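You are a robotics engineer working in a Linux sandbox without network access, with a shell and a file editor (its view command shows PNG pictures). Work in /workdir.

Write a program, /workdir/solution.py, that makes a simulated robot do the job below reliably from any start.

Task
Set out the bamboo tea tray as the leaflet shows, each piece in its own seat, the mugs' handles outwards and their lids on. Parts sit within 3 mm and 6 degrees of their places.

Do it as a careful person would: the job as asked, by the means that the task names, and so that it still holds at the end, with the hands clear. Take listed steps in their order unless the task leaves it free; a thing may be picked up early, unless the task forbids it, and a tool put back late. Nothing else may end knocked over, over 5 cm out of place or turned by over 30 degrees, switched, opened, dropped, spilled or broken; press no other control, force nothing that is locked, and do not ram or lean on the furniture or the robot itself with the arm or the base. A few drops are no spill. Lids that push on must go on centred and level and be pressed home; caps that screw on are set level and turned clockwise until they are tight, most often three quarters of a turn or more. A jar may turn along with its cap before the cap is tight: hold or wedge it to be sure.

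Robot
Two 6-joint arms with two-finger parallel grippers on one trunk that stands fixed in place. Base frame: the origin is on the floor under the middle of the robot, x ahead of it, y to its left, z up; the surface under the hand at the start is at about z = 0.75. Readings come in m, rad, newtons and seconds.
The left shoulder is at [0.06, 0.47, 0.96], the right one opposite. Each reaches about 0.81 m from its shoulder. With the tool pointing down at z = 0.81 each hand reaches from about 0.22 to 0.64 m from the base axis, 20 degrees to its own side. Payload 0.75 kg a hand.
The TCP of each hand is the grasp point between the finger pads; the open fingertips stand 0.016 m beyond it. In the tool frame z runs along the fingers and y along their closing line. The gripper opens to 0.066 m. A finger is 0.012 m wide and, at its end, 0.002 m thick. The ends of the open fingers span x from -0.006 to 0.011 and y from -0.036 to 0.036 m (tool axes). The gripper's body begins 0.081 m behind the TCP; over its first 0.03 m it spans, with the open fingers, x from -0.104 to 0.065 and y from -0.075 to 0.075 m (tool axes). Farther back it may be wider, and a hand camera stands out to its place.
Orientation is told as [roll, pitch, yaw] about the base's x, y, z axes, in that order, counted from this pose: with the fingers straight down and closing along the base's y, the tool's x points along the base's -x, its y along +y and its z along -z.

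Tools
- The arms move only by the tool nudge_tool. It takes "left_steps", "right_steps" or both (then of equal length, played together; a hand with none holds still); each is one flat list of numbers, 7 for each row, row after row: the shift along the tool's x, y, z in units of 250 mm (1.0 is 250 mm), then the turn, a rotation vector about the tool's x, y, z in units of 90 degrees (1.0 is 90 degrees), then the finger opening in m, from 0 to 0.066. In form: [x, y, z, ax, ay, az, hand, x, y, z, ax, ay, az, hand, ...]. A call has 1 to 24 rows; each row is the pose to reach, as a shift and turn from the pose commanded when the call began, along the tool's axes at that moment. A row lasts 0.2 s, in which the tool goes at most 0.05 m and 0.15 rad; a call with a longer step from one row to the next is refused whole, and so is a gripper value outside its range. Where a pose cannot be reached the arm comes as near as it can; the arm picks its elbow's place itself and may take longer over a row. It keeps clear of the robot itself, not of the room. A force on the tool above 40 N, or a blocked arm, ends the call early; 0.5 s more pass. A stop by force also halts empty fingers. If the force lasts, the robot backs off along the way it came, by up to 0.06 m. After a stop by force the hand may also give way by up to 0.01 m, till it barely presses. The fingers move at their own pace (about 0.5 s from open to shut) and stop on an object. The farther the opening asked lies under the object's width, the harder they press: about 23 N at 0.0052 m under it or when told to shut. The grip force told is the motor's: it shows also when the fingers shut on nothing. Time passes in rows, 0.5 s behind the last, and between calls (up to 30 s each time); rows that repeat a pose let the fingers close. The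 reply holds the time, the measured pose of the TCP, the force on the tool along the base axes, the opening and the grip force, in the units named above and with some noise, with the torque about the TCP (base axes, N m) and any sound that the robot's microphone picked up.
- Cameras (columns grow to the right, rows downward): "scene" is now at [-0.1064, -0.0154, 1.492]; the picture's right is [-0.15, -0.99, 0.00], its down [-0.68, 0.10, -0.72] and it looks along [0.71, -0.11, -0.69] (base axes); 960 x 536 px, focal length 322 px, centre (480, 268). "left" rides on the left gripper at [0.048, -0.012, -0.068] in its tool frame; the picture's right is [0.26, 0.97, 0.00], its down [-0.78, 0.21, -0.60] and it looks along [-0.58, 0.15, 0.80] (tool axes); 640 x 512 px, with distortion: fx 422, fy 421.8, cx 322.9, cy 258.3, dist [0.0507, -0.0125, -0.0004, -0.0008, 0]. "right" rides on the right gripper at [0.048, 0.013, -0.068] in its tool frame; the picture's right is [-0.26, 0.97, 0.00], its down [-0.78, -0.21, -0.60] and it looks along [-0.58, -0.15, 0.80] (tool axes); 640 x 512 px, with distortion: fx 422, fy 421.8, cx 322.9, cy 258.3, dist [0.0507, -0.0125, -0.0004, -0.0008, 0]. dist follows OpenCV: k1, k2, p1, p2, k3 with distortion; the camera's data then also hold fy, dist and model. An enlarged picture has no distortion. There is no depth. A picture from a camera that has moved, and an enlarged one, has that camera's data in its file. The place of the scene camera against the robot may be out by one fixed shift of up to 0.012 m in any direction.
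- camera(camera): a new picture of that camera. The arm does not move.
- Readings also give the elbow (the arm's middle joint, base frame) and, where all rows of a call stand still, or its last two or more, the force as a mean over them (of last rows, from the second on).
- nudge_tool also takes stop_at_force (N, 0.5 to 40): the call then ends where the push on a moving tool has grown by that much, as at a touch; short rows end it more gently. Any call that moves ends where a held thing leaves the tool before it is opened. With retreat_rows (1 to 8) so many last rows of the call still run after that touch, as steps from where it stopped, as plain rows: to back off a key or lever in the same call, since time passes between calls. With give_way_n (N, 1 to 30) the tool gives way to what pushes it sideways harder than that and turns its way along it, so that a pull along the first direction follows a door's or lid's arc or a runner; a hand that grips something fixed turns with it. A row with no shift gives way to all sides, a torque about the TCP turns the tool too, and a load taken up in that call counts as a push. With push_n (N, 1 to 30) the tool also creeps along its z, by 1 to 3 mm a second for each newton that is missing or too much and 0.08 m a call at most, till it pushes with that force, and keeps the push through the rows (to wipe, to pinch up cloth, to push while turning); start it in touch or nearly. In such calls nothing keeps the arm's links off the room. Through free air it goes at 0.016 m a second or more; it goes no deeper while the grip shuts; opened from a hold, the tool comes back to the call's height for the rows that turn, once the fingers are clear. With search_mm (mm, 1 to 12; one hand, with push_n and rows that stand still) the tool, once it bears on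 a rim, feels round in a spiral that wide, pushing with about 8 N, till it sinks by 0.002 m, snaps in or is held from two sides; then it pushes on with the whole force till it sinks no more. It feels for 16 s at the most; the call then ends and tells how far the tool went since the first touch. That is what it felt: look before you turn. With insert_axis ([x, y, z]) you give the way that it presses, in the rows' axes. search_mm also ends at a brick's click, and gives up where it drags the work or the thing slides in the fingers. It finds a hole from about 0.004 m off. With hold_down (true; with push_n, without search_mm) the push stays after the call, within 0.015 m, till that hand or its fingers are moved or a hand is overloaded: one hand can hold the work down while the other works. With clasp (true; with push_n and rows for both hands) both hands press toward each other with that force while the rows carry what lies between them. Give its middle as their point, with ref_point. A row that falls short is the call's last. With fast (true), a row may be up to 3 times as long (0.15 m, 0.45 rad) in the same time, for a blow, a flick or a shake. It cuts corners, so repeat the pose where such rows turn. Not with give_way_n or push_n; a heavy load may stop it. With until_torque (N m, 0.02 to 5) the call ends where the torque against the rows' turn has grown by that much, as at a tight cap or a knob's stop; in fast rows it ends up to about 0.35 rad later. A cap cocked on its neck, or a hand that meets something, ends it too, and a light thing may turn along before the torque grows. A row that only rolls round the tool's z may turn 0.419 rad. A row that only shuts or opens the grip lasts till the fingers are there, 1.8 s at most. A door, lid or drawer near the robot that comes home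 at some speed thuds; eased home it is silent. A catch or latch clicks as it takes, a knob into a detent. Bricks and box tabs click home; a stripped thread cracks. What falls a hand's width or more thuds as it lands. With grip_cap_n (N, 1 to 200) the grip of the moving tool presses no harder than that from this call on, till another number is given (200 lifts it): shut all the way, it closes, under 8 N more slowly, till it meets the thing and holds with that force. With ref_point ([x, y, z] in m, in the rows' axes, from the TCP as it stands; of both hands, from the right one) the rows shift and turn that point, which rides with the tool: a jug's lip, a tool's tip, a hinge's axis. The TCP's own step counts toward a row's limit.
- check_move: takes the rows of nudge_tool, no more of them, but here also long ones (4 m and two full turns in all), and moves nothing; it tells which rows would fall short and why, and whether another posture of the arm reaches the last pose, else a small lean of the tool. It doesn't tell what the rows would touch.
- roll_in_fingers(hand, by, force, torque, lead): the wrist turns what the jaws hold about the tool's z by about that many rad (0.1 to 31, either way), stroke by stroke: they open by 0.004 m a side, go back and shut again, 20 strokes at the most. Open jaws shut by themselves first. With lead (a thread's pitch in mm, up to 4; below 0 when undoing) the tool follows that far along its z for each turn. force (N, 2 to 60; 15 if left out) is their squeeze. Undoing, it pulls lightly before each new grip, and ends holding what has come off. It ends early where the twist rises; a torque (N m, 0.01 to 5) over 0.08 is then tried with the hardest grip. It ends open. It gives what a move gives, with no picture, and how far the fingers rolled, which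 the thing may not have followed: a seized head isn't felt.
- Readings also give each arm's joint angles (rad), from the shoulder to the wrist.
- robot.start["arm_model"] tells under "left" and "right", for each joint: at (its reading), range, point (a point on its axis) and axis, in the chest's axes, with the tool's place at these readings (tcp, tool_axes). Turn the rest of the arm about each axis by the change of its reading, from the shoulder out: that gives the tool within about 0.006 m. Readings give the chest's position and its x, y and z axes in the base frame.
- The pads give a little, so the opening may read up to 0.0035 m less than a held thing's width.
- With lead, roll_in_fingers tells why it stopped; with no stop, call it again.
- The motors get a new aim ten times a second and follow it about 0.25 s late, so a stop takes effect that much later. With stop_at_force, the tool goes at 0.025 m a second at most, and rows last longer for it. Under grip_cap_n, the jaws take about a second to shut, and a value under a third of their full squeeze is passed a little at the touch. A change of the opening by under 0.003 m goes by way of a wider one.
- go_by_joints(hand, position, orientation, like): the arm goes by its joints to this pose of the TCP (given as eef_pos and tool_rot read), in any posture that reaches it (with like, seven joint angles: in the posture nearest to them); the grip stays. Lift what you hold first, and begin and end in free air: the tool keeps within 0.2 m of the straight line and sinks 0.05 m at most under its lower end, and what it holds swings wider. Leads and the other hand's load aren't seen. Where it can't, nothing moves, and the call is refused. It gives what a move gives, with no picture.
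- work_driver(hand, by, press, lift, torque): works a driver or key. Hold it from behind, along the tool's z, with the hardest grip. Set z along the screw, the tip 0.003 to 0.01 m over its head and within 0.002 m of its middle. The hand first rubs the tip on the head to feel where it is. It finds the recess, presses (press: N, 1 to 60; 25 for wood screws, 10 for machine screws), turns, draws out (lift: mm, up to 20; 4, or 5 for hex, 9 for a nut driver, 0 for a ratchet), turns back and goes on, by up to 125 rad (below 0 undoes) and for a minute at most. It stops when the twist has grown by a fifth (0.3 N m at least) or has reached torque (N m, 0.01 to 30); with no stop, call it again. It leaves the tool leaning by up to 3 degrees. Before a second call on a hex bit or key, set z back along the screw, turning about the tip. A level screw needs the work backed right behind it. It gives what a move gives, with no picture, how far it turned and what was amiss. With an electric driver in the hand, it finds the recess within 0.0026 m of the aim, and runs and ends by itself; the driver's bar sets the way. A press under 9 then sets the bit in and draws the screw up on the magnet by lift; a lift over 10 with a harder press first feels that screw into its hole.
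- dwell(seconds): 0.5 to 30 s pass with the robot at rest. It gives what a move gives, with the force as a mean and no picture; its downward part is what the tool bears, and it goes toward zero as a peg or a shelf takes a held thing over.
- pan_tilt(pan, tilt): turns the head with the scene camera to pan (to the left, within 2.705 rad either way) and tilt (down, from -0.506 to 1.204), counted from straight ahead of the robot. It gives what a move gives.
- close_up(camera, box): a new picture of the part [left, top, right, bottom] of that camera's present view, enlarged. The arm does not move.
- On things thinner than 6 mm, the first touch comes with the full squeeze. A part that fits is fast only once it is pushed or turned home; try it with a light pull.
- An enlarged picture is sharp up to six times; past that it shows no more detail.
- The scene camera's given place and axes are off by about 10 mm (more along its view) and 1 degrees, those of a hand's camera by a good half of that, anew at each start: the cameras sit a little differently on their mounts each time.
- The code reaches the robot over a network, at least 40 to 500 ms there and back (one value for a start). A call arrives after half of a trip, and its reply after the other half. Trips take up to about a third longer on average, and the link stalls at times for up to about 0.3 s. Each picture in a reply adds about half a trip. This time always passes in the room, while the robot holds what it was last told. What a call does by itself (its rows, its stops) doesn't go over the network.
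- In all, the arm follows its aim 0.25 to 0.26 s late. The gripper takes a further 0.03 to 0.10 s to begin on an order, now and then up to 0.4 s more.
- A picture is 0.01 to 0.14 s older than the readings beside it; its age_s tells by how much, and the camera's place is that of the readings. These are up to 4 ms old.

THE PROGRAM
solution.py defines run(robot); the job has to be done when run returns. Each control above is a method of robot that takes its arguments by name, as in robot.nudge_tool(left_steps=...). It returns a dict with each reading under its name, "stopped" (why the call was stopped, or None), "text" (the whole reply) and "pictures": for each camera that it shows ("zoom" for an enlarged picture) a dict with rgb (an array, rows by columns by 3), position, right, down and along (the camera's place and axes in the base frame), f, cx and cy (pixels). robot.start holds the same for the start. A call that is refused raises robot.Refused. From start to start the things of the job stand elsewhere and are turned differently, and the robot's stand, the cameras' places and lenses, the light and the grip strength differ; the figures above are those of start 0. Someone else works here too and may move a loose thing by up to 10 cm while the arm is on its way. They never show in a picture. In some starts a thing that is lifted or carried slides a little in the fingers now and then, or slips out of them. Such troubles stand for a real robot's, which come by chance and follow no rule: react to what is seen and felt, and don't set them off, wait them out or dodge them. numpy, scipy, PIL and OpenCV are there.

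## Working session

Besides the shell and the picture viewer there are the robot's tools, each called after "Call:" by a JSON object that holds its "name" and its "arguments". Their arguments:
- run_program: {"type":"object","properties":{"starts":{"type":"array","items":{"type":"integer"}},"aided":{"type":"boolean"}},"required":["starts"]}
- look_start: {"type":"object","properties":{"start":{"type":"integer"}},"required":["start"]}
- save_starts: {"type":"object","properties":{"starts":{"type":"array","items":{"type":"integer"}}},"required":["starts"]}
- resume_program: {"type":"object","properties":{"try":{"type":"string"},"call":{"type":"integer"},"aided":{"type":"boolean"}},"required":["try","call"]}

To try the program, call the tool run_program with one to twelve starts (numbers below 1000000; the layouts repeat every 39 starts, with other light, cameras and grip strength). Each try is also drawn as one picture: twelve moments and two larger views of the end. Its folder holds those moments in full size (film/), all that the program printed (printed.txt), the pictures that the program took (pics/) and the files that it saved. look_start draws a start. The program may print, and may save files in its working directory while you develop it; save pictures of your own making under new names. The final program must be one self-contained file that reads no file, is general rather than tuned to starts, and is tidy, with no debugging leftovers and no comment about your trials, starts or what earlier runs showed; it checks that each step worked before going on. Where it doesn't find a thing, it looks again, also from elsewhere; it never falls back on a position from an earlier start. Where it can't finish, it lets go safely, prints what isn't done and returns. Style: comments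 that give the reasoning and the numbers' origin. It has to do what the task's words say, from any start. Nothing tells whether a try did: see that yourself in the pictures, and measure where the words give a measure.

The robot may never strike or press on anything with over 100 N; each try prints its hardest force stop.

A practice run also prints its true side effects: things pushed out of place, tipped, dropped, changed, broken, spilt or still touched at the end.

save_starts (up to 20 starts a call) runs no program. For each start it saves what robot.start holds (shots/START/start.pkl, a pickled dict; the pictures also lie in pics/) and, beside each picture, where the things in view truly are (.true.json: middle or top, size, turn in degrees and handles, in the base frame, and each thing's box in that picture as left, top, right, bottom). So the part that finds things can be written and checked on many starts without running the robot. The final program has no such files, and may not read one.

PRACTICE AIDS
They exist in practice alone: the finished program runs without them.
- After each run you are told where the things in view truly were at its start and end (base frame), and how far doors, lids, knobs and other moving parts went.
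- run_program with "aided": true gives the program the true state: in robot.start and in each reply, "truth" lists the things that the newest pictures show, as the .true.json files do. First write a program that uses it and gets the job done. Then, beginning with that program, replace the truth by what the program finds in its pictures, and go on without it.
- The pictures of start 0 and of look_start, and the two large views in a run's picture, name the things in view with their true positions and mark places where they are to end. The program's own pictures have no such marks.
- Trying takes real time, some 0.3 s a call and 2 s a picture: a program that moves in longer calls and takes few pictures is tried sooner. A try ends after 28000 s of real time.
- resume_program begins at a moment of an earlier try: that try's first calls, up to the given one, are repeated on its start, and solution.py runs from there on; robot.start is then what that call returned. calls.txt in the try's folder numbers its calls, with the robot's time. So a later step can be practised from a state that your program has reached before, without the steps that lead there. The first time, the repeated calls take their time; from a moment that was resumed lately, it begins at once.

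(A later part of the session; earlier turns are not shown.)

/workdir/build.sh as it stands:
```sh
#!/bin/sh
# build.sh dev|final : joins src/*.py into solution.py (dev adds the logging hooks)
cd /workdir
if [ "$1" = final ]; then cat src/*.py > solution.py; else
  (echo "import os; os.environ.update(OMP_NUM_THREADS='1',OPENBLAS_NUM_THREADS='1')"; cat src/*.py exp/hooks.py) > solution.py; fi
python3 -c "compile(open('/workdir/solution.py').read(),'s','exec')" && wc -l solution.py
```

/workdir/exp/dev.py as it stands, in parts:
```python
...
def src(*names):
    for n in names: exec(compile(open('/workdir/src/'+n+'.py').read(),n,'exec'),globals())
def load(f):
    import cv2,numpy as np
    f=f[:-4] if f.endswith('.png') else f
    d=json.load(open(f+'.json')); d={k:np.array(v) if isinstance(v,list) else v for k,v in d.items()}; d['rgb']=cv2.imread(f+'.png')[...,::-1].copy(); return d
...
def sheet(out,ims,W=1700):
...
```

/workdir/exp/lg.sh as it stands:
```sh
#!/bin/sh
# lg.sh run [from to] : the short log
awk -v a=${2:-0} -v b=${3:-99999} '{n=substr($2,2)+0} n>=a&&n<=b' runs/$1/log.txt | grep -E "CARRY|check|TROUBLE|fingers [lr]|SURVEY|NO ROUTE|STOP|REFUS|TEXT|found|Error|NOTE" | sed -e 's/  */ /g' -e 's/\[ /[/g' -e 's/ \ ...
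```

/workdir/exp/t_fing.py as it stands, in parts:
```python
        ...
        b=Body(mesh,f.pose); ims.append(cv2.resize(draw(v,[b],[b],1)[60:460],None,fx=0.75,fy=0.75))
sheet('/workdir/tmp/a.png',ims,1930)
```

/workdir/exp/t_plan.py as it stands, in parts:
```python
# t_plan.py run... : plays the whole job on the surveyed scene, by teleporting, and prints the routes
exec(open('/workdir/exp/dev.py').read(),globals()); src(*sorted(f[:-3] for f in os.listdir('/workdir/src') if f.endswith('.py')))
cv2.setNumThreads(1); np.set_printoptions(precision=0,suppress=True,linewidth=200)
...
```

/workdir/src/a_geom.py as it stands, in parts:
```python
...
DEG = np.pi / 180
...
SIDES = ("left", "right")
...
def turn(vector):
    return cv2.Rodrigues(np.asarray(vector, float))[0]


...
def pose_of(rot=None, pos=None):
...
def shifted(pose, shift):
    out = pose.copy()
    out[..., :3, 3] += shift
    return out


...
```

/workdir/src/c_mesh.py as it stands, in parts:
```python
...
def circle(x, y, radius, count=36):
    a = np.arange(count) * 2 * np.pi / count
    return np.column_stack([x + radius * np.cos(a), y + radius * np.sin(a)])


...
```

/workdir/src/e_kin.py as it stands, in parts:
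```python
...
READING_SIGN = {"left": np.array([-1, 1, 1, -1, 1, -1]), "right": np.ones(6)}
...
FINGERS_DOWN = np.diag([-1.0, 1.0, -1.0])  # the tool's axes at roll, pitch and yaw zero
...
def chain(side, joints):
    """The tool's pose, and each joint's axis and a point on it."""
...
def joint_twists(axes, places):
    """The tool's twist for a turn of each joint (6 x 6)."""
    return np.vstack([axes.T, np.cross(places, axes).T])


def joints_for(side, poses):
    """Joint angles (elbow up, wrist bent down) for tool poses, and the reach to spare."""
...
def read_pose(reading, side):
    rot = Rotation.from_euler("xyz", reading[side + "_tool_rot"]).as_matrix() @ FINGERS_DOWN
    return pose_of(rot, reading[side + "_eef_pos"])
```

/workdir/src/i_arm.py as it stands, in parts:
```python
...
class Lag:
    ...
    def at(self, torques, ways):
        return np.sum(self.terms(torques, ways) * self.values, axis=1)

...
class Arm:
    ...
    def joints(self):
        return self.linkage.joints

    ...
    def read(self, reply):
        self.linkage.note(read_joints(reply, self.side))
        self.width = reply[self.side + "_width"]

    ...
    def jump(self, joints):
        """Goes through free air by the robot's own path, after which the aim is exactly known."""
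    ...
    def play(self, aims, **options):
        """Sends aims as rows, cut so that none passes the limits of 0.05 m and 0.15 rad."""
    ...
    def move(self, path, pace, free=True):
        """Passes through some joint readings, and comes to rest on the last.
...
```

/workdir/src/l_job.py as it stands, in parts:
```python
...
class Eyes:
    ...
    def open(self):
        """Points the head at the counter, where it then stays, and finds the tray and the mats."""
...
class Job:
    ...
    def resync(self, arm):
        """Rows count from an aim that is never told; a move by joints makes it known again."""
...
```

```bash
cd /workdir && python3 -c "
import pickle,numpy as np
np.set_printoptions(precision=1,suppress=True,linewidth=200)
for s in (0,1):
    out=pickle.load(open('runs/010_start%d/dither.pkl'%s,'rb'))
    for v,res in (out[0],out[-1]):
        print(s,v); print(res[:,:15])
"; exp/lg.sh 009_start2 | head -50
```

```text
0 (1, 2.5, 0.8, 10)
[[ -0.7  -0.7  -5.7   0.8   4.8  -5.5   0.1  -0.6   2.2  -4.6  -5.8  -0.1   2.1   3.1  -5.7]
 [  1.2  -7.6   0.2  -2.4   5.6  -1.6  -0.4   0.8   4.    6.5   1.6  -4.6  -0.3   4.6  -4.8]
 [  2.8   2.2 -11.8   0.2   5.   -3.2   2.5  -0.2   2.7  -4.3 -10.1  -2.1  -6.6   5.8  -2.9]
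 [ -3.8  -5.9  17.4  -2.8  -9.6  -5.9  -3.6  -0.3  -2.3   1.8   4.1 -10.5   4.7   4.6  -2.9]
 [ -1.5   7.2  -6.6   0.2   3.1  -1.2  -0.1  -1.2  -2.1   0.   -5.3  16.2  -5.7 -10.9  -6.2]
 [  0.3   2.    4.6  -1.8  -3.6   0.8  -0.5   0.3  -2.7  -2.2   7.1  -8.4  -1.7   6.   -3.5]
 [  2.4   3.5   3.8  -5.1  -5.1   3.3   0.3   0.5  -3.1  -3.7   0.2   5.7   1.8  -9.   -0.1]
 [  2.9  -3.4   5.7  -4.7   0.1   6.1  -0.3   1.6  -0.1   1.5   2.5   3.6  -3.3  -2.2   5.9]
 [  3.3   0.8 -13.3  -2.9   3.4   2.8   2.9  -0.9   4.3   9.   -1.6   5.5  -8.5   2.5   8.7]
 [  1.4  -3.2  15.1   0.1  -5.   -2.5  -1.3   2.6  -3.4   1.6   3.9 -16.   -0.6   0.4   2. ]
 [  2.3   0.1   9.4  -3.2  -6.2   5.3  -0.2   1.4  -3.1  -2.6  -8.2  17.3   3.5  -4.5  -4.4]]
0 (0, 0, 0, 0)
[[  0.3   0.3   0.7   0.9  -2.6  -2.5   0.5   0.   -0.2   0.4   0.6   0.9  -4.9   4.4  -2.3]
 [ -0.7  -0.3   0.6  -0.    4.   -1.   -1.    0.4  -0.4  -4.    0.2  -1.    9.   -5.7  -0.8]
 [ -2.1   2.1  -7.2   1.5   0.3  -6.6   0.4  -1.9   1.5   2.    2.3   1.7  -8.4   5.1  -0.1]
 [  0.9  -0.   10.6  -4.6 -10.2   3.1  -0.7   0.3  -3.1  -4.8   3.1  -9.2   2.    1.4  -6.9]
 [  2.1  -3.7   6.8   0.5   0.5  -1.3  -0.2   2.1  -0.4   5.2  -3.6  11.9  -3.2  -9.6   1.9]
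 [  4.8   3.6  -6.6  -4.6   3.4   1.4   2.1   0.9   0.   -1.7  -2.2   6.7   0.1  -1.9  -0.1]
 [  3.7  -1.8   2.3  -4.7   1.1   2.1   0.5   1.5   0.1   6.2   6.4  -7.   -4.9   2.8   1.5]
 [  1.6  -2.1   4.7   1.   -7.3  -1.4   1.1   0.6   0.1   3.6  -2.7   1.2  -1.8   3.9   1. ]
 [  4.9  -1.8  -2.2  -3.6   4.1   5.6   1.5   1.8   1.5  -0.6  -4.8   7.5   0.4  -9.   -0.9]
 [  3.6  -0.6  -0.7  -0.7   2.4   6.7   1.3   1.7   0.4   4.4  -2.5   0.4 -10.5   4.5   7.3]
 [  2.4   0.2   1.7  -2.2  -1.5   3.    0.6   0.9  -0.7   4.1   0.8  -3.    3.   -0.    3. ]]
1 (1, 2.5, 0.8, 10)
[[  0.2  -3.4   4.6   3.6  -2.3  -1.6  -0.9   0.1   0.5   1.3  -3.1   7.   -5.6  -2.1   1.9]
 [ -1.6   0.2   1.4   1.2  -2.1  -6.8   0.6  -0.5  -0.5   0.6  -1.9   6.2   2.9  -2.3   0.1]
 [  0.2  -3.7   2.2   2.5  -2.9  -2.6  -0.3   0.5   1.7  -1.5   0.4   0.4   2.9  -4.7  -9.4]
 [ -1.4  -0.6   2.5   1.1  -2.8  -3.    0.4  -0.5  -0.4   4.   -0.4   2.5   2.8  -0.8  -1. ]
 [ -0.7   0.1   3.2  -0.   -8.6   0.3   0.9   0.3  -0.5 -11.1  -2.1   2.9  -3.8  -3.7  -3.9]
 [  0.4  -2.3   5.6  -1.   -5.2   1.5  -0.3  -0.2  -0.3   4.6   1.2   2.1   3.8  -4.8   3. ]
 [  0.9  -1.7   5.1  -4.5  -6.8   3.7   0.3  -0.1  -0.3  -0.5  -3.7   6.1  -1.   -7.7   1.2]
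 [ -0.8  -5.3   5.7  -1.2  -2.    0.7  -0.1  -1.1   1.2  -0.5  -5.3   4.3  -2.7  -8.2   3.7]
 [  2.2  -3.4   7.6  -2.5  -3.4   1.   -1.4  -0.2  -0.6  -1.3  -1.3   4.5  -2.8   2.    0.3]
 [  0.4  -3.1   7.5  -2.   -6.8  -1.8  -0.2  -0.4  -0.4   3.8  -6.   11.4  -0.3  -6.3   1.3]
 [ -1.6  -2.9   4.8  -2.2   0.3   1.7   0.2  -1.7  -0.1  -0.   -4.1   8.8  -4.7  -8.8  -2.2]]
1 (0, 0, 0, 0)
[[ 1.1 -0.9 -3.2 -3.4  1.3  2.3  0.4  0.5  1.7 -2.1 -4.4  2.1  0.9 -1.6  0.5]
 [-0.7 -0.5 -2.4  1.7  3.1 -2.5  0.1 -0.1  0.9  2.6 -0.1 -3.8 -0.6  4.5  2.3]
 [-0.7 -0.7  6.5  3.2 -1.3 -1.5 -1.  -0.9 -2.  -4.8 -0.8 -4.  -1.6  4.  -6. ]
 [-1.6  1.2 -7.8 -1.4  0.7 -0.4  2.1  0.4  2.2  3.4  1.   7.9  5.3  0.9  1.5]
 [-0.5 -1.4  0.3 -0.2  1.7 -1.2 -0.  -0.5  0.5  0.5 -3.2 -8.4 -0.4 -0.3  0.3]
 [-0.8 -3.6  5.1 -1.1 -4.7  0.7  0.3 -0.6  0.6 -3.4  3.5  2.  -1.1  1.  -3.8]
 [ 3.  -1.7  1.2 -3.6  1.   3.  -1.2  0.5  0.5 -3.5 -5.7  2.3  1.2 -7.   2.7]
 [ 1.2 -0.2  2.9 -1.9  0.8  1.4 -0.9 -0.3 -1.   4.4 -4.8  6.7 -6.8  4.5  1.8]
 [ 0.1  1.7  1.1 -2.6 -6.5 -0.6  0.9  0.4 -0.9  4.8  3.9 -2.1 -2.6 -1.5  4.2]
 [-0.9 -1.5  1.8  0.2 -0.  -2.3  0.1 -0.6  0.2 -1.5 -1.1  1.6  2.  -8.  -3. ]
 [ 2.5  0.5 -0.4 -4.4  0.4  8.6 -0.5  0.6 -0.1 -3.7  1.   0.2 -1.1  0.5 -0.5]]
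 5.6 c5 found tray 0.94 [432.7 -37.8 770.] est-true [-7.3 7.2 -0.] tilt 0/0
 5.6 c8 found left mat 0.72 [423.2 280.5 757.] 
 5.6 c8 found right mat 0.71 [415.8 -354.6 766.] 
 5.6 c8 found red carton 0.89 [463.7 -355.7 787.5] est-true [-1.3 6.3 -2.5] tilt 0/0
 5.6 c8 found yellow carton 0.97 [464.3 -433.9 787.8] est-true [-0.7 6.1 -2.2] tilt 0/0
 5.6 c8 found green carton 0.95 [616.6 -163. 780.3] 
 5.6 c8 found mug 0.97 [539.9 438.2 791.9] est-true [-12.1 10.2 -1.1] tilt 0/0
 5.6 c8 found mug 0.93 [538.8 202. 799.7] est-true [-9.2 10. -1.3] tilt 0/0
 5.6 c8 found organiser 0.94 [537.5 -353.9 776.9] est-true [-2.5 8.1 -1.1] tilt 0/0
 5.6 c8 found infuser 0.82 [425.9 199.9 789.9] est-true [-10.1 7.9 -0.1] tilt 0/0
 5.6 c8 found infuser 0.89 [405.8 441.7 782.4] est-true [-13.2 7.7 0.4] tilt 0/0
 5.6 c8 found lid 0.89 [315. 202.7 772.] est-true [-10. 6.7 -0.] tilt 0/0
 5.6 c8 found lid 0.86 [262.1 380.9 771.] est-true [-11.9 6.9 -1.] tilt 0/0
 5.6 c8 found spoon 0.94 [344.9 279.4 769.5] est-true [-10.1 7.4 -1.5] tilt 1/0
 5.6 c8 found spoon 0.88 [536.1 348.7 763.4] est-true [-11.9 9.7 -0.6] tilt 1/0
 5.6 c8 found milk 0.91 [293.7 -535.2 762.5] est-true [-0.3 4.8 -0.5] tilt 0/0
 5.6 c8 found sugar stick 0.81 [300.5 -281.3 800.5] 
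 5.6 c8 found sugar stick 0.95 [301.7 -381.3 800.3] 
 5.6 c8 found coffee stick 0.92 [301.1 -331.5 800.4] 
 5.6 c8 found coffee stick 0.93 [302.3 -431.5 800.4] 
 5.6 c8 found divider 0.93 [380.3 -265.3 783.] est-true [-4.7 6.7 -1.] tilt 2/0
 5.6 c8 found divider 0.80 [381. -315.4 783.1] est-true [-4. 6.6 -0.9] tilt 1/0
 5.6 c8 found milk 0.81 [231.4 -100.5 762.] est-true [-6.6 4.5 -1.] tilt 1/0
 5.6 c9 SURVEY missing [] cpu 9
 68.9 c31 CARRY organiser [538.8 -356.7 778.1] seat [75. -3. 6.] right cost 0.3 w42 pad[0. 0.6 26.3] lean 20>20 seat drop 0
 74.4 c33 organiser True est-true [-1.2 5.3 0.1] tilt 0/0
 84.1 c38 fingers r asked 0.0 read 41.2
 101.2 c44 organiser True inhand [0.4 0.1 0.2 0. -0.1 -0.7] toseat [-0.4 -0.5 0.2 0.9 -0.8 30.9] est-true [-3.6 6.3 -0.1] tilt 1/1
 105.7 c47 organiser True inhand [0.4 0. 0.1 0. -0.1 -0.6] toseat [-0.3 -0. -0.1 -0.6 -0.7 11.9] est-true [-3.8 6.3 -0.1] tilt 0/1
 114.9 c53 organiser True inhand [0.3 0.3 0.1 -0. -0.2 -0.5] toseat [0.2 -0.4 0.2 1.6 2.2 10.3] est-true [-3.7 6.1 0.3] tilt 0/0
 119.1 c56 organiser True inhand [0.2 0.3 0. -0. -0.2 -0.5] toseat [-0. 0. 0. 0.6 -0. 15.2] est-true [-4.6 6. 0.2] tilt 0/0
 128.5 c62 organiser True inhand [0.2 0.7 -0. -0. -0.1 -0.5] toseat [0.2 -0.5 0.2 1.3 2.6 10.2] est-true [-4.1 6.4 0.2] tilt 1/0
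 132.6 c65 organiser True inhand [0.2 0.7 -0. -0. -0.1 -0.5] toseat [0.2 -0.1 0.1 0.3 -0.1 13.9] est-true [-3.9 5.7 -0.] tilt 0/0
 141.7 c71 organiser True inhand [0.1 0.4 -0.2 -0.1 -0.2 -0.4] toseat [-0.1 0.3 -0. -0.2 0. 3.6] est-true [-4.3 6. 0.6] tilt 0/1
 146.5 c73 fingers r asked 52.0 read 52.3
 149.1 c76 organiser True toseat [0.2 0. -0. 0.3 -0.1 0.2] est-true [-3.9 5.8 0.3] tilt 0/0
 149.1 c76 CARRY divider [382.5 -267.4 784.] seat [0. 25. 4.] right cost 0.5 w4 pad[-0.9 0. 43.4] lean 30>30 seat drop 0
 161.7 c79 divider True est-true [-2.5 4.5 -0.1] tilt 0/0
 170.1 c83 fingers r asked 0.0 read 2.7
 185.5 c89 divider True inhand [0.4 0.6 -0.6 -0.6 0.8 -0.3] toseat [-0. 0.8 -1.1 -0.5 1.8 60.1] est-true [-5.1 6.4 -0.7] tilt 1/1
 189.9 c92 divider True inhand [1.5 3.5 0.4 2.7 4.7 -21.4] toseat [-1.1 2.7 0. 3.9 3.4 19.3] est-true [0. 9.6 -21.6] tilt 3/1
 199.6 c98 divider True inhand [1.2 4. 1.2 2.3 4.6 -23.] toseat [-0.2 0.4 1. 0.5 1.2 27.] est-true [1.7 10. -21.9] tilt 0/4
 205.7 c100 fingers r asked 14.0 read 13.6
 207.9 c103 divider True toseat [-1.9 -1.3 5.9 6.3 2.4 -1.3] est-true [-3.3 10. -25.3] tilt 2/48
 207.9 c103 CARRY divider [516.7 -14. 784.7] seat [0. 25. 4.] right cost 0.6 w4 pad[-0.9 0. 43.4] lean 31>30 seat drop 0
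 211.7 c106 divider False toseat [-1.9 -1.3 5.9 6.3 2.4 -1.3] est-true [-3.3 10. -25.3] tilt 2/49
 211.7 c106 TROUBLE in pick the divider is not where it was
 214.6 c107 fingers r asked 23.6 read 23.5
 228.3 c116 SURVEY missing [] cpu 3
 228.3 c116 CARRY divider [518.1 -16.3 784.2] seat [0. 25. 4.] right cost 0.6 w4 pad[-0.9 0. 43.4] lean 29>30 seat drop 0
```

```bash
cd /workdir && awk '{n=substr($2,2)+0} n>=38&&n<=76' runs/009_start2/log.txt | grep -E "move|check" | sed -e 's/  */ /g' -e 's/\[ /[/g' | cut -c1-150; sed -n 1,12p runs/010_start0/calls.txt | cut -c1-200; cat runs/010_start0/log.txt | head -8 | cut -c1-220; ls exp; ls runs/005_start2 runs/006_start1
```

```text
 86.8 c39 move r pace 5.0 miss [0.4 0.1 2.4] dq [0. -3.6 -1.9 0.2 3.9 0.4] F [0. -0.1 -2.2] w 41.2
 101.2 c42 move r pace 30.0 miss [0.2 1.4 0.7] dq [2.4 -1.3 0.8 -1.7 -5.6 6.6] F [-4.7 -3.5 -1.8] w 41.2
 101.2 c44 check organiser True inhand [0.4 0.1 0.2 0. -0.1 -0.7] toseat [-0.4 -0.5 0.2 0.9 -0.8 30.9] est-true [-3.6 6.3 -0.1] tilt 1/1
 105.7 c45 move r pace 3.8 miss [1. 1.2 2.4] dq [-0.8 1.6 -10.3 3.8 6. -1.3] F [-8.3 -7.9 -1.5] w 41.2
 105.7 c47 check organiser True inhand [0.4 0. 0.1 0. -0.1 -0.6] toseat [-0.3 -0. -0.1 -0.6 -0.7 11.9] est-true [-3.8 6.3 -0.1] tilt 0/1
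 109.0 c48 move r pace 10.0 miss [0.9 0.6 2.4] dq [-1. -3.8 0.6 3.7 -2.5 -5.8] F [-9.5 -6.9 -3.3] w 41.2
 110.8 c49 move r pace 10.0 miss [-0.2 0.4 2.4] dq [1.2 -0.2 -8.9 -3.5 11.3 3. ] F [12.1 9.6 -0.8] w 41.2
 112.6 c50 move r pace 10.0 miss [-0. -0. 2.3] dq [-0.2 0.1 -8.6 -1.5 11.7 -0.3] F [5.9 3.7 -2.4] w 41.2
 114.9 c51 move r pace 2.5 miss [-1.1 -1.8 -6.9] dq [-0.3 9.6 2.8 -2.8 -2.4 3.1] F [-6.1 -3.9 -1.1] w 41.2
 114.9 c53 check organiser True inhand [0.3 0.3 0.1 -0. -0.2 -0.5] toseat [0.2 -0.4 0.2 1.6 2.2 10.3] est-true [-3.7 6.1 0.3] tilt 0/0
 119.1 c54 move r pace 3.8 miss [-0.6 0.8 -1. ] dq [1.5 0.2 3.4 1. -5.1 1.1] F [-7.4 -5.8 -2.2] w 41.2
 119.1 c56 check organiser True inhand [0.2 0.3 0. -0. -0.2 -0.5] toseat [-0. 0. 0. 0.6 -0. 15.2] est-true [-4.6 6. 0.2] tilt 0/0
 122.3 c57 move r pace 10.0 miss [1. -1.7 -3.1] dq [-3.2 2.3 6.2 1.2 -8.3 -2.9] F [0.4 1. -0.9] w 41.2
 124.1 c58 move r pace 10.0 miss [0. -0.1 2. ] dq [-0.7 -3.1 -0.5 1.2 3.7 -4.7] F [-6. -3.7 -2.6] w 41.2
 125.9 c59 move r pace 10.0 miss [-0.2 -0.6 -1.8] dq [-0.6 1.2 3.7 0.9 -3.2 4.4] F [-9.7 -6.4 -1.6] w 41.2
 128.5 c60 move r pace 2.5 miss [-0.9 -2.1 -6.8] dq [0.1 10.8 -1.2 -7.1 1.6 4.4] F [-9.4 -6.7 2.5] w 41.2
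 128.5 c62 check organiser True inhand [0.2 0.7 -0. -0. -0.1 -0.5] toseat [0.2 -0.5 0.2 1.3 2.6 10.2] est-true [-4.1 6.4 0.2] tilt 1/0
 132.6 c63 move r pace 3.8 miss [0.3 0.8 -0. ] dq [1.3 3.4 -6.9 -2.3 2.7 6.6] F [0.7 0.8 -1.6] w 41.2
 132.6 c65 check organiser True inhand [0.2 0.7 -0. -0. -0.1 -0.5] toseat [0.2 -0.1 0.1 0.3 -0.1 13.9] est-true [-3.9 5.7 -0. ] tilt 0/0
 135.8 c66 move r pace 10.0 miss [0.5 0.3 -1.8] dq [-0.6 4.7 -2.9 1.8 -2. 0.5] F [-11. -6.4 -1.6] w 41.2
 137.6 c67 move r pace 10.0 miss [-0.4 -1.1 0.2] dq [-0.4 -2. 2.2 -2.9 3.2 -1.5] F [10.2 8.3 -1. ] w 41.2
 139.4 c68 move r pace 10.0 miss [1.9 0.9 2.9] dq [-0.3 1.8 -13. -2.3 6.7 0.7] F [2.1 1.7 -2.6] w 41.2
 141.7 c69 move r pace 2.5 miss [0.3 0.6 0.3] dq [0.1 -3.4 6.9 2.7 -9.4 -3.2] F [-11.4 -8.3 -0.7] w 41.2
 141.7 c71 check organiser True inhand [0.1 0.4 -0.2 -0.1 -0.2 -0.4] toseat [-0.1 0.3 -0. -0.2 0. 3.6] est-true [-4.3 6. 0.6] tilt 0/1
 145.1 c72 move r pace 3.8 miss [-0.5 0.7 0.2] dq [1.2 -1.3 2.4 0.8 -2.7 -1.3] F [-0.2 -0.6 0.7] w 41.2
 149.1 c74 move r pace 10.0 miss [0.6 0.6 1. ] dq [0.3 -2.3 1.9 0.4 -5. 1.2] F [1.1 -0.1 -0.8] w 52.3
 149.1 c76 check organiser True toseat [0.2 0. -0. 0.3 -0.1 0.2] est-true [-3.9 5.8 0.3] tilt 0/0
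1 2.2 s go_by_joints
2 4.2 s go_by_joints
3 9.5 s nudge_tool
4 13.6 s nudge_tool
5 17.8 s nudge_tool
6 21.9 s nudge_tool
7 26.0 s nudge_tool
8 30.1 s nudge_tool
9 34.2 s nudge_tool
10 38.3 s nudge_tool
11 38.5 s camera
12 42.8 s nudge_tool
   9.5 c3    move l pace 30.0 miss [-1.6  1.4 -2.3] dq [ 0.5 -1.6  8.6 -2.4  0.1 -4.6] F [ 3.1 -3.6  0.8] w 66.0
   9.5 c3 band [ 2.3 20.1  7.9  2.4  5.1  2.4] sag [-0.2 28.7  3.7  1.4  1.9  1.9]
  60.5 c21 (1, 2.5, 0.8, 10) mean [ 1.  -0.4  1.7 -2.  -0.7 -0.2 -0.   0.4 -0.3] sd [2.1 4.1 9.7 1.9 5.1 3.9 1.7 1.1 2.9] sd pic [1.3 1.1 2.8]
 107.1 c39 (1, 2.0, 0.8, 10) mean [ 1.1 -2.   2.3 -2.7 -2.1  0.6  0.   0.2  0.5] sd [ 1.5  3.4 12.2  1.2  8.5  3.4  1.   1.6  5.4] sd pic [0.8 1.1 4. ]
 200.4 c69 (1, 3.0, 1.0, 16) mean [ 2.2 -0.8  1.4 -3.  -3.2  1.   0.8  0.4  0.3] sd [1.9 4.3 8.9 1.7 6.3 4.5 1.4 1.1 4.4] sd pic [1.1 1.2 3.4]
 254.3 c87 (2, 1.6, 0.7, 8) mean [ 0.3  2.2 -3.7 -1.3  1.2 -2.6  0.4 -0.5 -0. ] sd [2.9 4.8 8.7 3.  3.6 5.1 1.5 1.7 1.2] sd pic [1.5 1.2 1. ]
 256.3 c88    move l pace 10.0 miss [ 0.8 -0.3  1.2] dq [ 0.2 -0.2 -2.6  1.4 -0.6  2.2] F [ 2.9 -3.9  0.3] w 66.0
 258.0 c89    move l pace 10.0 miss [-0.5 -0.   0.2] dq [-0.3 -0.3 -0.7 -0.9  2.6  2.5] F [ 0.7  0.4 -1.9] w 66.0
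ba.py
base0.py
crop.py
dev.py
fit_arm.py
fit_finger.py
fit_pieces.py
fit_tray.py
hooks.py
lg.sh
mode.py
mont.py
ov.py
pcrop.py
rect.py
shapes0.py
t_chart.py
t_colour.py
t_fing.py
t_hand.py
t_plan.py
t_search.py
t_true.py
runs/005_start2:
calls.txt
film
film.png
log.pkl
pics
printed.txt
solution.py

runs/006_start1:
calls.txt
film
film.png
log.pkl
near.txt
pics
printed.txt
solution.py
```

```bash
cd /workdir && cat > exp/mode.py <<'EOF'
import os
def mode(robot):
    start = int(os.getcwd().split('start')[-1])
    job = Job(robot); rng = np.random.default_rng(start)
    side = SIDES[start % 2]; arm = job.arms[side]; s = 1 if side == 'left' else -1
    for a in job.scene.arms: job.resync(a)
    pose = pose_of(turn(-s*45*DEG*Z) @ turn(-25*DEG*Y) @ FINGERS_DOWN @ turn(0.6*Z), [0.48, s*0.04, 0.93])
    q0 = joints_for(side, pose)[0]; arm.move([q0], Arm.TRAVEL)
    tq = arm.linkage.torques; sag = arm.lag.at(tq, np.zeros(6)); band = sag - arm.lag.at(tq, np.ones(6))
    band = np.array([3.5,18,11,5,6.5,6])*1e-3
    out = []
    def go(tag, aims):
        rep = arm.play(aims)
        out.append(dict(tag=tag, t=rep['time'], aims=np.array(aims), q=arm.joints.copy(), raw=np.array(rep[side+'_joint angles'])[[0,1,3,4,5,6]]*READING_SIGN[side], pose=read_pose(rep, side),
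                        F=rep[side+'_wrist_force'], T=rep[side+'_torque']))
    aim = q0 - sag
    if start < 2:
        for n, d in ((25, 1), (40, -1), (40, 1), (20, -1)):
            for k in range(n):
                aim = aim + d*band/10; go('stair', [aim])
    else:
        for k in range(140):
            n = [1, 2, 4][k % 3]
            aim = 0.8*arm.joints + 0.2*q0 - sag + rng.uniform(-2, 2, 6)*band
            go('jump', [aim]*n)
            if k % 5 == 4: go('hold', [aim])
    _pk.dump((side, q0, sag, band, out), open('act.pkl', 'wb'))
EOF
./build.sh dev
```

```text
2656 solution.py
```

Call:
{"name": "run_program", "arguments": {"starts": [0,1,2,3], "aided": true}}

```text
start 0: the program ran to its end; ended at 124 s after 128 calls; force stops 0; side effects: none; picture: runs/011_start0/film.png
truly, at the start (base frame, m): bamboo tea tray middle [0.54, 0.005, 0.77], turned -90.0 degrees; infuser mug middle [0.643, 0.481, 0.794], turned 110.0 degrees; tea infuser middle [0.523, 0.533, 0.782], turned 150.0 degrees; wooden mug lid middle [0.358, 0.243, 0.77], turned 158.0 degrees; tray spoon middle [0.437, 0.302, 0.764], turned 9.0 degrees; infuser mug middle [0.646, 0.246, 0.801], turned 0.0 degrees; tea infuser middle [0.407, 0.452, 0.787], turned 39.0 degrees; wooden mug lid middle [0.371, -0.012, 0.764], turned -171.0 degrees; tray spoon middle [0.615, 0.322, 0.771], turned -90.0 degrees; tea organiser middle [0.64, -0.312, 0.778], turned -90.0 degrees; divider middle [0.485, -0.222, 0.784], turned -90.0 degrees; milk portion middle [0.485, -0.33, 0.771], turned -90.0 degrees; divider middle [0.485, -0.272, 0.784], turned -90.0 degrees; milk portion middle [0.485, -0.4, 0.771], turned -90.0 degrees; breakfast tea carton middle [0.701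, -0.148, 0.782], turned 21.0 degrees; masala tea carton middle [0.399, -0.473, 0.763], turned -136.0 degrees
truly, at the end (base frame, m): bamboo tea tray middle [0.54, 0.005, 0.77], turned -90.0 degrees; infuser mug middle [0.643, 0.481, 0.794], turned 110.0 degrees; tea infuser middle [0.523, 0.533, 0.782], turned 150.0 degrees; wooden mug lid middle [0.358, 0.243, 0.77], turned 158.0 degrees; tray spoon middle [0.437, 0.302, 0.764], turned 9.0 degrees; infuser mug middle [0.646, 0.246, 0.801], turned 0.0 degrees; tea infuser middle [0.407, 0.452, 0.787], turned 39.0 degrees; wooden mug lid middle [0.371, -0.012, 0.764], turned -171.0 degrees; tray spoon middle [0.615, 0.322, 0.771], turned -90.0 degrees; tea organiser middle [0.64, -0.312, 0.778], turned -90.0 degrees; divider middle [0.485, -0.222, 0.784], turned -90.0 degrees; milk portion middle [0.485, -0.33, 0.771], turned -90.0 degrees; divider middle [0.485, -0.272, 0.784], turned -90.0 degrees; milk portion middle [0.485, -0.4, 0.771], turned -90.0 degrees; breakfast tea carton middle [0.701, -0.148, 0.782], turned 21.0 degrees; masala tea carton middle [0.399, -0.473, 0.763], turned -136.0 degrees

start 1: the program ran to its end; ended at 109 s after 128 calls; force stops 0; side effects: none; picture: runs/011_start1/film.png
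truly, at the start (base frame, m): bamboo tea tray middle [0.44, -0.095, 0.77], turned -90.0 degrees; infuser mug middle [0.575, 0.363, 0.793], turned -44.0 degrees; tea infuser middle [0.345, 0.14, 0.79], turned 92.0 degrees; wooden mug lid middle [0.259, 0.05, 0.764], turned 169.0 degrees; tray spoon middle [0.303, 0.23, 0.765], turned -114.0 degrees; infuser mug middle [0.627, 0.135, 0.797], turned -107.0 degrees; tea infuser middle [0.475, 0.165, 0.79], turned -13.0 degrees; wooden mug lid middle [0.251, 0.318, 0.769], turned 175.0 degrees; tray spoon middle [0.507, 0.232, 0.771], turned 88.0 degrees; tea organiser middle [0.54, -0.412, 0.778], turned -90.0 degrees; divider middle [0.385, -0.322, 0.784], turned -90.0 degrees; milk portion middle [0.385, -0.43, 0.771], turned -90.0 degrees; divider middle [0.385, -0.372, 0.784], turned -90.0 degrees; milk portion middle [0.307, -0.592, 0.763], turned 6.0 degrees; breakfast tea carton middle [0.465, -0.412, 0.79], turned -90.0 degrees; masala tea carton middle [0.465, -0.49, 0.79], turned -90.0 degrees
truly, at the end (base frame, m): bamboo tea tray middle [0.44, -0.095, 0.77], turned -90.0 degrees; infuser mug middle [0.575, 0.363, 0.793], turned -44.0 degrees; tea infuser middle [0.345, 0.14, 0.79], turned 92.0 degrees; wooden mug lid middle [0.259, 0.05, 0.764], turned 169.0 degrees; tray spoon middle [0.303, 0.23, 0.765], turned -114.0 degrees; infuser mug middle [0.627, 0.135, 0.797], turned -107.0 degrees; tea infuser middle [0.475, 0.165, 0.79], turned -13.0 degrees; wooden mug lid middle [0.251, 0.318, 0.769], turned 175.0 degrees; tray spoon middle [0.507, 0.232, 0.771], turned 88.0 degrees; tea organiser middle [0.54, -0.412, 0.778], turned -90.0 degrees; divider middle [0.385, -0.322, 0.784], turned -90.0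 degrees; milk portion middle [0.385, -0.43, 0.771], turned -90.0 degrees; divider middle [0.385, -0.372, 0.784], turned -90.0 degrees; milk portion middle [0.307, -0.592, 0.763], turned 6.0 degrees; breakfast tea carton middle [0.465, -0.412, 0.79], turned -90.0 degrees; masala tea carton middle [0.465, -0.49, 0.79], turned -90.0 degrees

start 2: the program ran to its end; ended at 221 s after 171 calls; force stops 0; side effects: none; picture: runs/011_start2/film.png
truly, at the start (base frame, m): bamboo tea tray middle [0.44, -0.045, 0.77], turned -90.0 degrees; infuser mug middle [0.552, 0.428, 0.793], turned -165.0 degrees; tea infuser middle [0.436, 0.192, 0.79], turned 170.0 degrees; wooden mug lid middle [0.274, 0.374, 0.772], turned 15.0 degrees; tray spoon middle [0.355, 0.272, 0.771], turned -90.0 degrees; infuser mug middle [0.548, 0.192, 0.801], turned 90.0 degrees; tea infuser middle [0.419, 0.434, 0.782], turned -5.0 degrees; wooden mug lid middle [0.325, 0.196, 0.772], turned -90.0 degrees; tray spoon middle [0.548, 0.339, 0.764], turned 98.0 degrees; tea organiser middle [0.54, -0.362, 0.778], turned -90.0 degrees; divider middle [0.385, -0.272, 0.784], turned -90.0 degrees; milk portion middle [0.238, -0.105, 0.763], turned 81.0 degrees; divider middle [0.385, -0.322, 0.784], turned -90.0 degrees; milk portion middle [0.294, -0.54, 0.763], turned -146.0 degrees; breakfast tea carton middle [0.465, -0.362, 0.79], turned -90.0 degrees; masala tea carton middle [0.465, -0.44, 0.79], turned -90.0 degrees
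truly, at the end (base frame, m): bamboo tea tray middle [0.44, -0.045, 0.77], turned -90.0 degrees; infuser mug middle [0.552, 0.428, 0.793], turned -165.0 degrees; tea infuser middle [0.436, 0.192, 0.79], turned 170.0 degrees; wooden mug lid middle [0.274, 0.374, 0.772], turned 15.0 degrees; tray spoon middle [0.355, 0.272, 0.771], turned -90.0 degrees; infuser mug middle [0.548, 0.192, 0.801], turned 90.0 degrees; tea infuser middle [0.419, 0.434, 0.782], turned -5.0 degrees; wooden mug lid middle [0.325, 0.196, 0.772], turned -90.0 degrees; tray spoon middle [0.548, 0.339, 0.764], turned 98.0 degrees; tea organiser middle [0.54, -0.362, 0.778], turned -90.0 degrees; divider middle [0.385, -0.272, 0.784], turned -90.0 degrees; milk portion middle [0.238, -0.105, 0.763], turned 81.0 degrees; divider middle [0.385, -0.322, 0.784], turned -90.0 degrees; milk portion middle [0.294, -0.54, 0.763], turned -146.0 degrees; breakfast tea carton middle [0.465, -0.362, 0.79], turned -90.0 degrees; masala tea carton middle [0.465, -0.44, 0.79], turned -90.0 degrees

start 3: the program ran to its end; ended at 215 s after 171 calls; force stops 0; side effects: none; picture: runs/011_start3/film.png
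truly, at the start (base frame, m): bamboo tea tray middle [0.49, -0.095, 0.77], turned -90.0 degrees; infuser mug middle [0.621, 0.321, 0.801], turned 75.0 degrees; tea infuser middle [0.484, 0.404, 0.782], turned 86.0 degrees; wooden mug lid middle [0.3, 0.329, 0.769], turned 13.0 degrees; tray spoon middle [0.305, 0.065, 0.756], turned -159.0 degrees; infuser mug middle [0.596, 0.146, 0.801], turned 0.0 degrees; tea infuser middle [0.358, 0.184, 0.79], turned 79.0 degrees; wooden mug lid middle [0.405, 0.286, 0.772], turned -68.0 degrees; tray spoon middle [0.5, 0.26, 0.768], turned -176.0 degrees; tea organiser middle [0.59, -0.412, 0.778], turned -90.0 degrees; divider middle [0.435, -0.322, 0.784], turned -90.0 degrees; milk portion middle [0.341, -0.592, 0.763], turned -120.0 degrees; divider middle [0.435, -0.372, 0.784], turned -90.0 degrees; milk portion middle [0.435, -0.5, 0.771], turned -90.0 degrees; breakfast tea carton middle [0.666, -0.185, 0.782], turned 56.0 degrees; masala tea carton middle [0.515, -0.49, 0.79], turned -90.0 degrees
truly, at the end (base frame, m): bamboo tea tray middle [0.49, -0.095, 0.77], turned -90.0 degrees; infuser mug middle [0.621, 0.321, 0.801], turned 75.0 degrees; tea infuser middle [0.484, 0.404, 0.782], turned 86.0 degrees; wooden mug lid middle [0.3, 0.329, 0.769], turned 13.0 degrees; tray spoon middle [0.305, 0.065, 0.756], turned -159.0 degrees; infuser mug middle [0.596, 0.146, 0.801], turned 0.0 degrees; tea infuser middle [0.358, 0.184, 0.79], turned 79.0 degrees; wooden mug lid middle [0.405, 0.286, 0.772], turned -68.0 degrees; tray spoon middle [0.5, 0.26, 0.768], turned -176.0 degrees; tea organiser middle [0.59, -0.412, 0.778], turned -90.0 degrees; divider middle [0.435, -0.322, 0.784], turned -90.0 degrees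; milk portion middle [0.341, -0.592, 0.763], turned -120.0 degrees; divider middle [0.435, -0.372, 0.784], turned -90.0 degrees; milk portion middle [0.435, -0.5, 0.771], turned -90.0 degrees; breakfast tea carton middle [0.666, -0.185, 0.782], turned 56.0 degrees; masala tea carton middle [0.515, -0.49, 0.79], turned -90.0 degrees
```

```bash
cd /workdir && cat > exp/t_act.py <<'EOF'
exec(open('/workdir/exp/dev.py').read(),globals()); src('a_geom','e_kin')
np.set_printoptions(precision=1,suppress=True,linewidth=200)
def plot(xs,ys,w=310,h=230,title='',line=False):
    im=np.full((h,w,3),255,np.uint8); X_=np.concatenate(xs); Y_=np.concatenate(ys)
    a,b,c,d=X_.min(),X_.max(),Y_.min(),Y_.max()
    for k,(x,y) in enumerate(zip(xs,ys)):
        P=np.column_stack([10+(x-a)/(b-a)*(w-20),h-10-(y-c)/(d-c)*(h-30)]).astype(np.int32); col=[(200,0,0),(0,0,220),(0,150,0),(0,0,0)][k]
        if line: cv2.polylines(im,[P],False,col,1)
        for p in P: cv2.circle(im,tuple(p.tolist()),1,col,-1)
    cv2.putText(im,'%s x%.0f..%.0f y%.1f..%.1f'%(title,a,b,c,d),(2,12),0,0.4,(0,0,0)); return im
ims=[]
for s in range(4):
    side,q0,sag,band,out=pickle.load(open('/workdir/runs/011_start%d/act.pkl'%s,'rb'))
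    A=np.array([o['aims'][-1] for o in out]); Q=np.array([o['q'] for o in out])
    tool,axes,places=chain(side,q0); J=joint_twists(axes,places)
    tau=np.array([J.T@np.concatenate([np.array(o['T'])+np.cross(tool[:3,3],o['F']),o['F']]) for o in out])
    if s<2: ims+=[plot([np.arange(len(A))]*2,[(A[:,j]-q0[j]+sag[j])*1e3,(Q[:,j]-q0[j])*1e3],title='j%d'%j,line=True) for j in range(6)]
    if s in (0,2): ims+=[plot([(A[:,j]-Q[:,j]+sag[j])*1e3],[tau[:,j]],title='tau j%d'%j) for j in range(6)]
    if s==2:
        d=(A[1:]+sag-Q[:-1])*1e3; m=(Q[1:]-Q[:-1])*1e3; n=np.array([len(o['aims']) if o['tag']=='jump' else 0 for o in out[1:]])
        ims+=[plot([d[n==k,j] for k in (1,2,4,0)],[m[n==k,j] for k in (1,2,4,0)],title='move j%d'%j) for j in range(6)]
sheet('/workdir/tmp/a.png',ims,1900)
EOF
python3 exp/t_act.py
```

```text
(no output)
```

View /workdir/tmp/a.png

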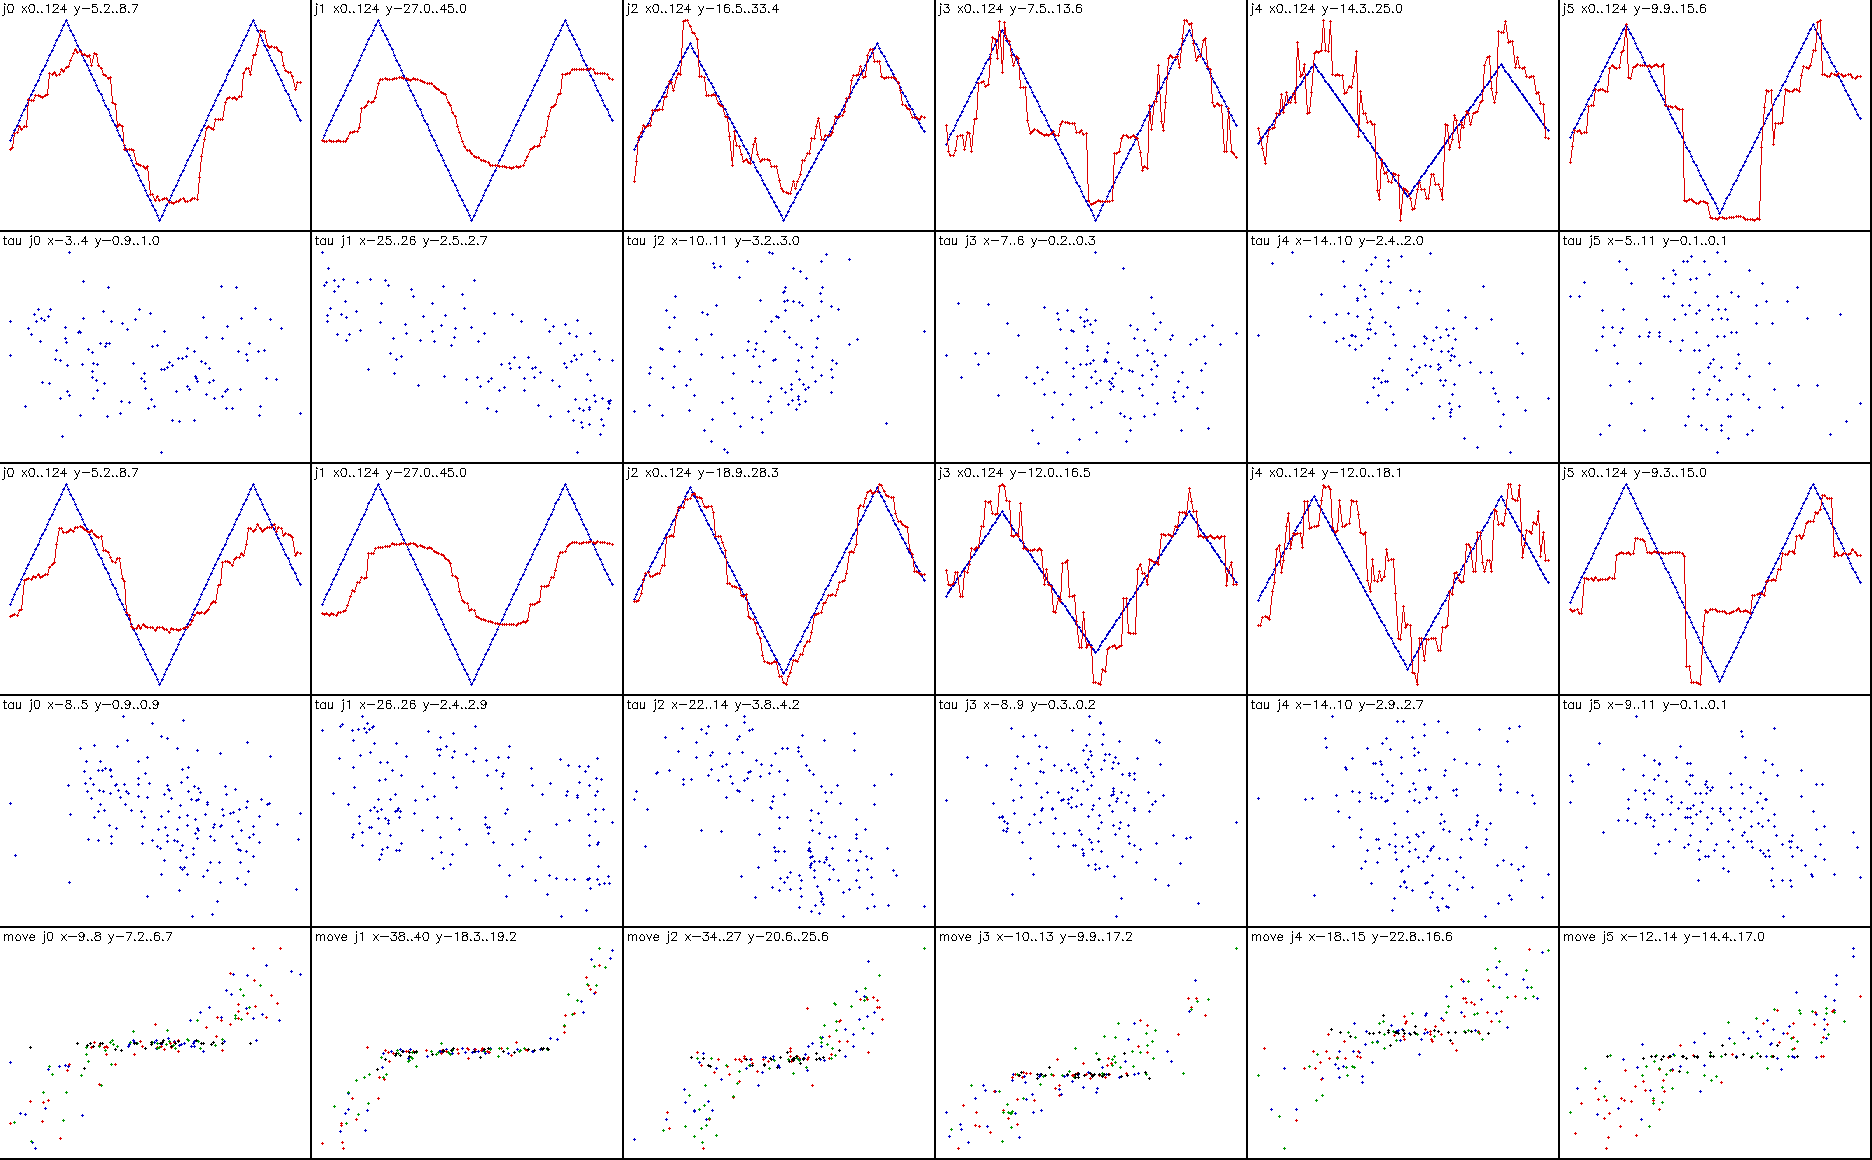

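```bash
cd /workdir && cat > exp/mode.py <<'EOF'
import os
def mode(robot):
    start = int(os.getcwd().split('start')[-1])
    job = Job(robot); rng = np.random.default_rng(start)
    side = SIDES[start % 2]; arm = job.arms[side]; s = 1 if side == 'left' else -1
    for a in job.scene.arms: job.resync(a)
    pose = pose_of(turn(-s*45*DEG*Z) @ turn(-25*DEG*Y) @ FINGERS_DOWN @ turn(0.6*Z), [0.48, s*0.04, 0.93])
    q0 = joints_for(side, pose)[0]; arm.move([q0], Arm.TRAVEL)
    out = []
    def raw(tag, rows, **k):
        rep = robot.nudge_tool(**{side + '_steps': [float(x) for r in rows for x in (*np.array(r[:3])/250, *np.array(r[3:])*1e-3/(np.pi/2), 0.066)]}, **k)
        arm.read(rep); out.append(dict(tag=tag, t=rep['time'], q=arm.joints.copy(), F=rep[side+'_wrist_force'], T=rep[side+'_torque']))
    down = pose[:3, :3].T @ -Z; o = np.zeros(3)
    if start == 0:
        for e in (0, 1e-4, 0.01, 0.1, 0.3, 1.0):
            for k in range(16): raw('shift %g' % e, [[(-1)**k*e, 0, 0, 0, 0, 0]])
        for e in (0.1, 1.0, 4.0):
            for k in range(16): raw('roll %g' % e, [[0, 0, 0, 0, 0, (-1)**k*e]])
    if start == 1:
        for n in (1, 3, 12):
            for k in range(24): raw('updown hold %d' % n, [[*((-1)**k*15*down), *o]]*n)
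        for k in range(24): raw('updown ramp', [[*((-1)**k*x*down), *o] for x in np.linspace(0, 15, 13)[1:]])
        for k in range(24): raw('updown slow', [[*((-1)**k*15*down), *o]], stop_at_force=39)
    if start == 2:
        for k in range(24): raw('there and back', [[*(-15*down), *o]]*3 + [[*o, *o]]*3)
        for k in range(24): raw('there and back 1', [[*(-15*down), *o]]*3 + [[*o, *o]])
        for k in range(24): raw('wide', [[*(-45*down), *o]]*3 + [[*o, *o]]*5)
        aim = arm.aim.copy()
        for k in range(24):
            try: arm.jump(joints_for(side, shifted(chain(side, aim)[0], (k % 2 == 0)*0.015*Z))[0])
            except robot.Refused: continue
            out.append(dict(tag='jump', t=0, q=arm.joints.copy(), F=[0,0,0], T=[0,0,0]))
    _pk.dump((side, q0, out), open('act.pkl', 'wb'))
EOF
cat > exp/t_act2.py <<'EOF'
exec(open('/workdir/exp/dev.py').read(),globals()); src('a_geom','e_kin')
np.set_printoptions(precision=2,suppress=True,linewidth=200)
for run in sys.argv[1:]:
    side,q0,out=pickle.load(open('/workdir/runs/%s/act.pkl'%run,'rb'))
    for tag in dict.fromkeys(o['tag'] for o in out):
        O=[o for o in out if o['tag']==tag]; Q=np.array([o['q'] for o in O])[2:]; P=np.array([chain(side,q)[0][:3,3] for q in Q]); F=np.array([o['F'] for o in O])[2:]
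        sd=lambda A: np.sqrt((A[0::2].var(0)+A[1::2].var(0))/2)
        print('%-18s'%tag,'q',sd(Q)*1e3,'p',sd(P)*1e3,'F',sd(F),'dt %.1f'%np.diff([o['t'] for o in O]).mean())
EOF
```

```text
(no output)
```

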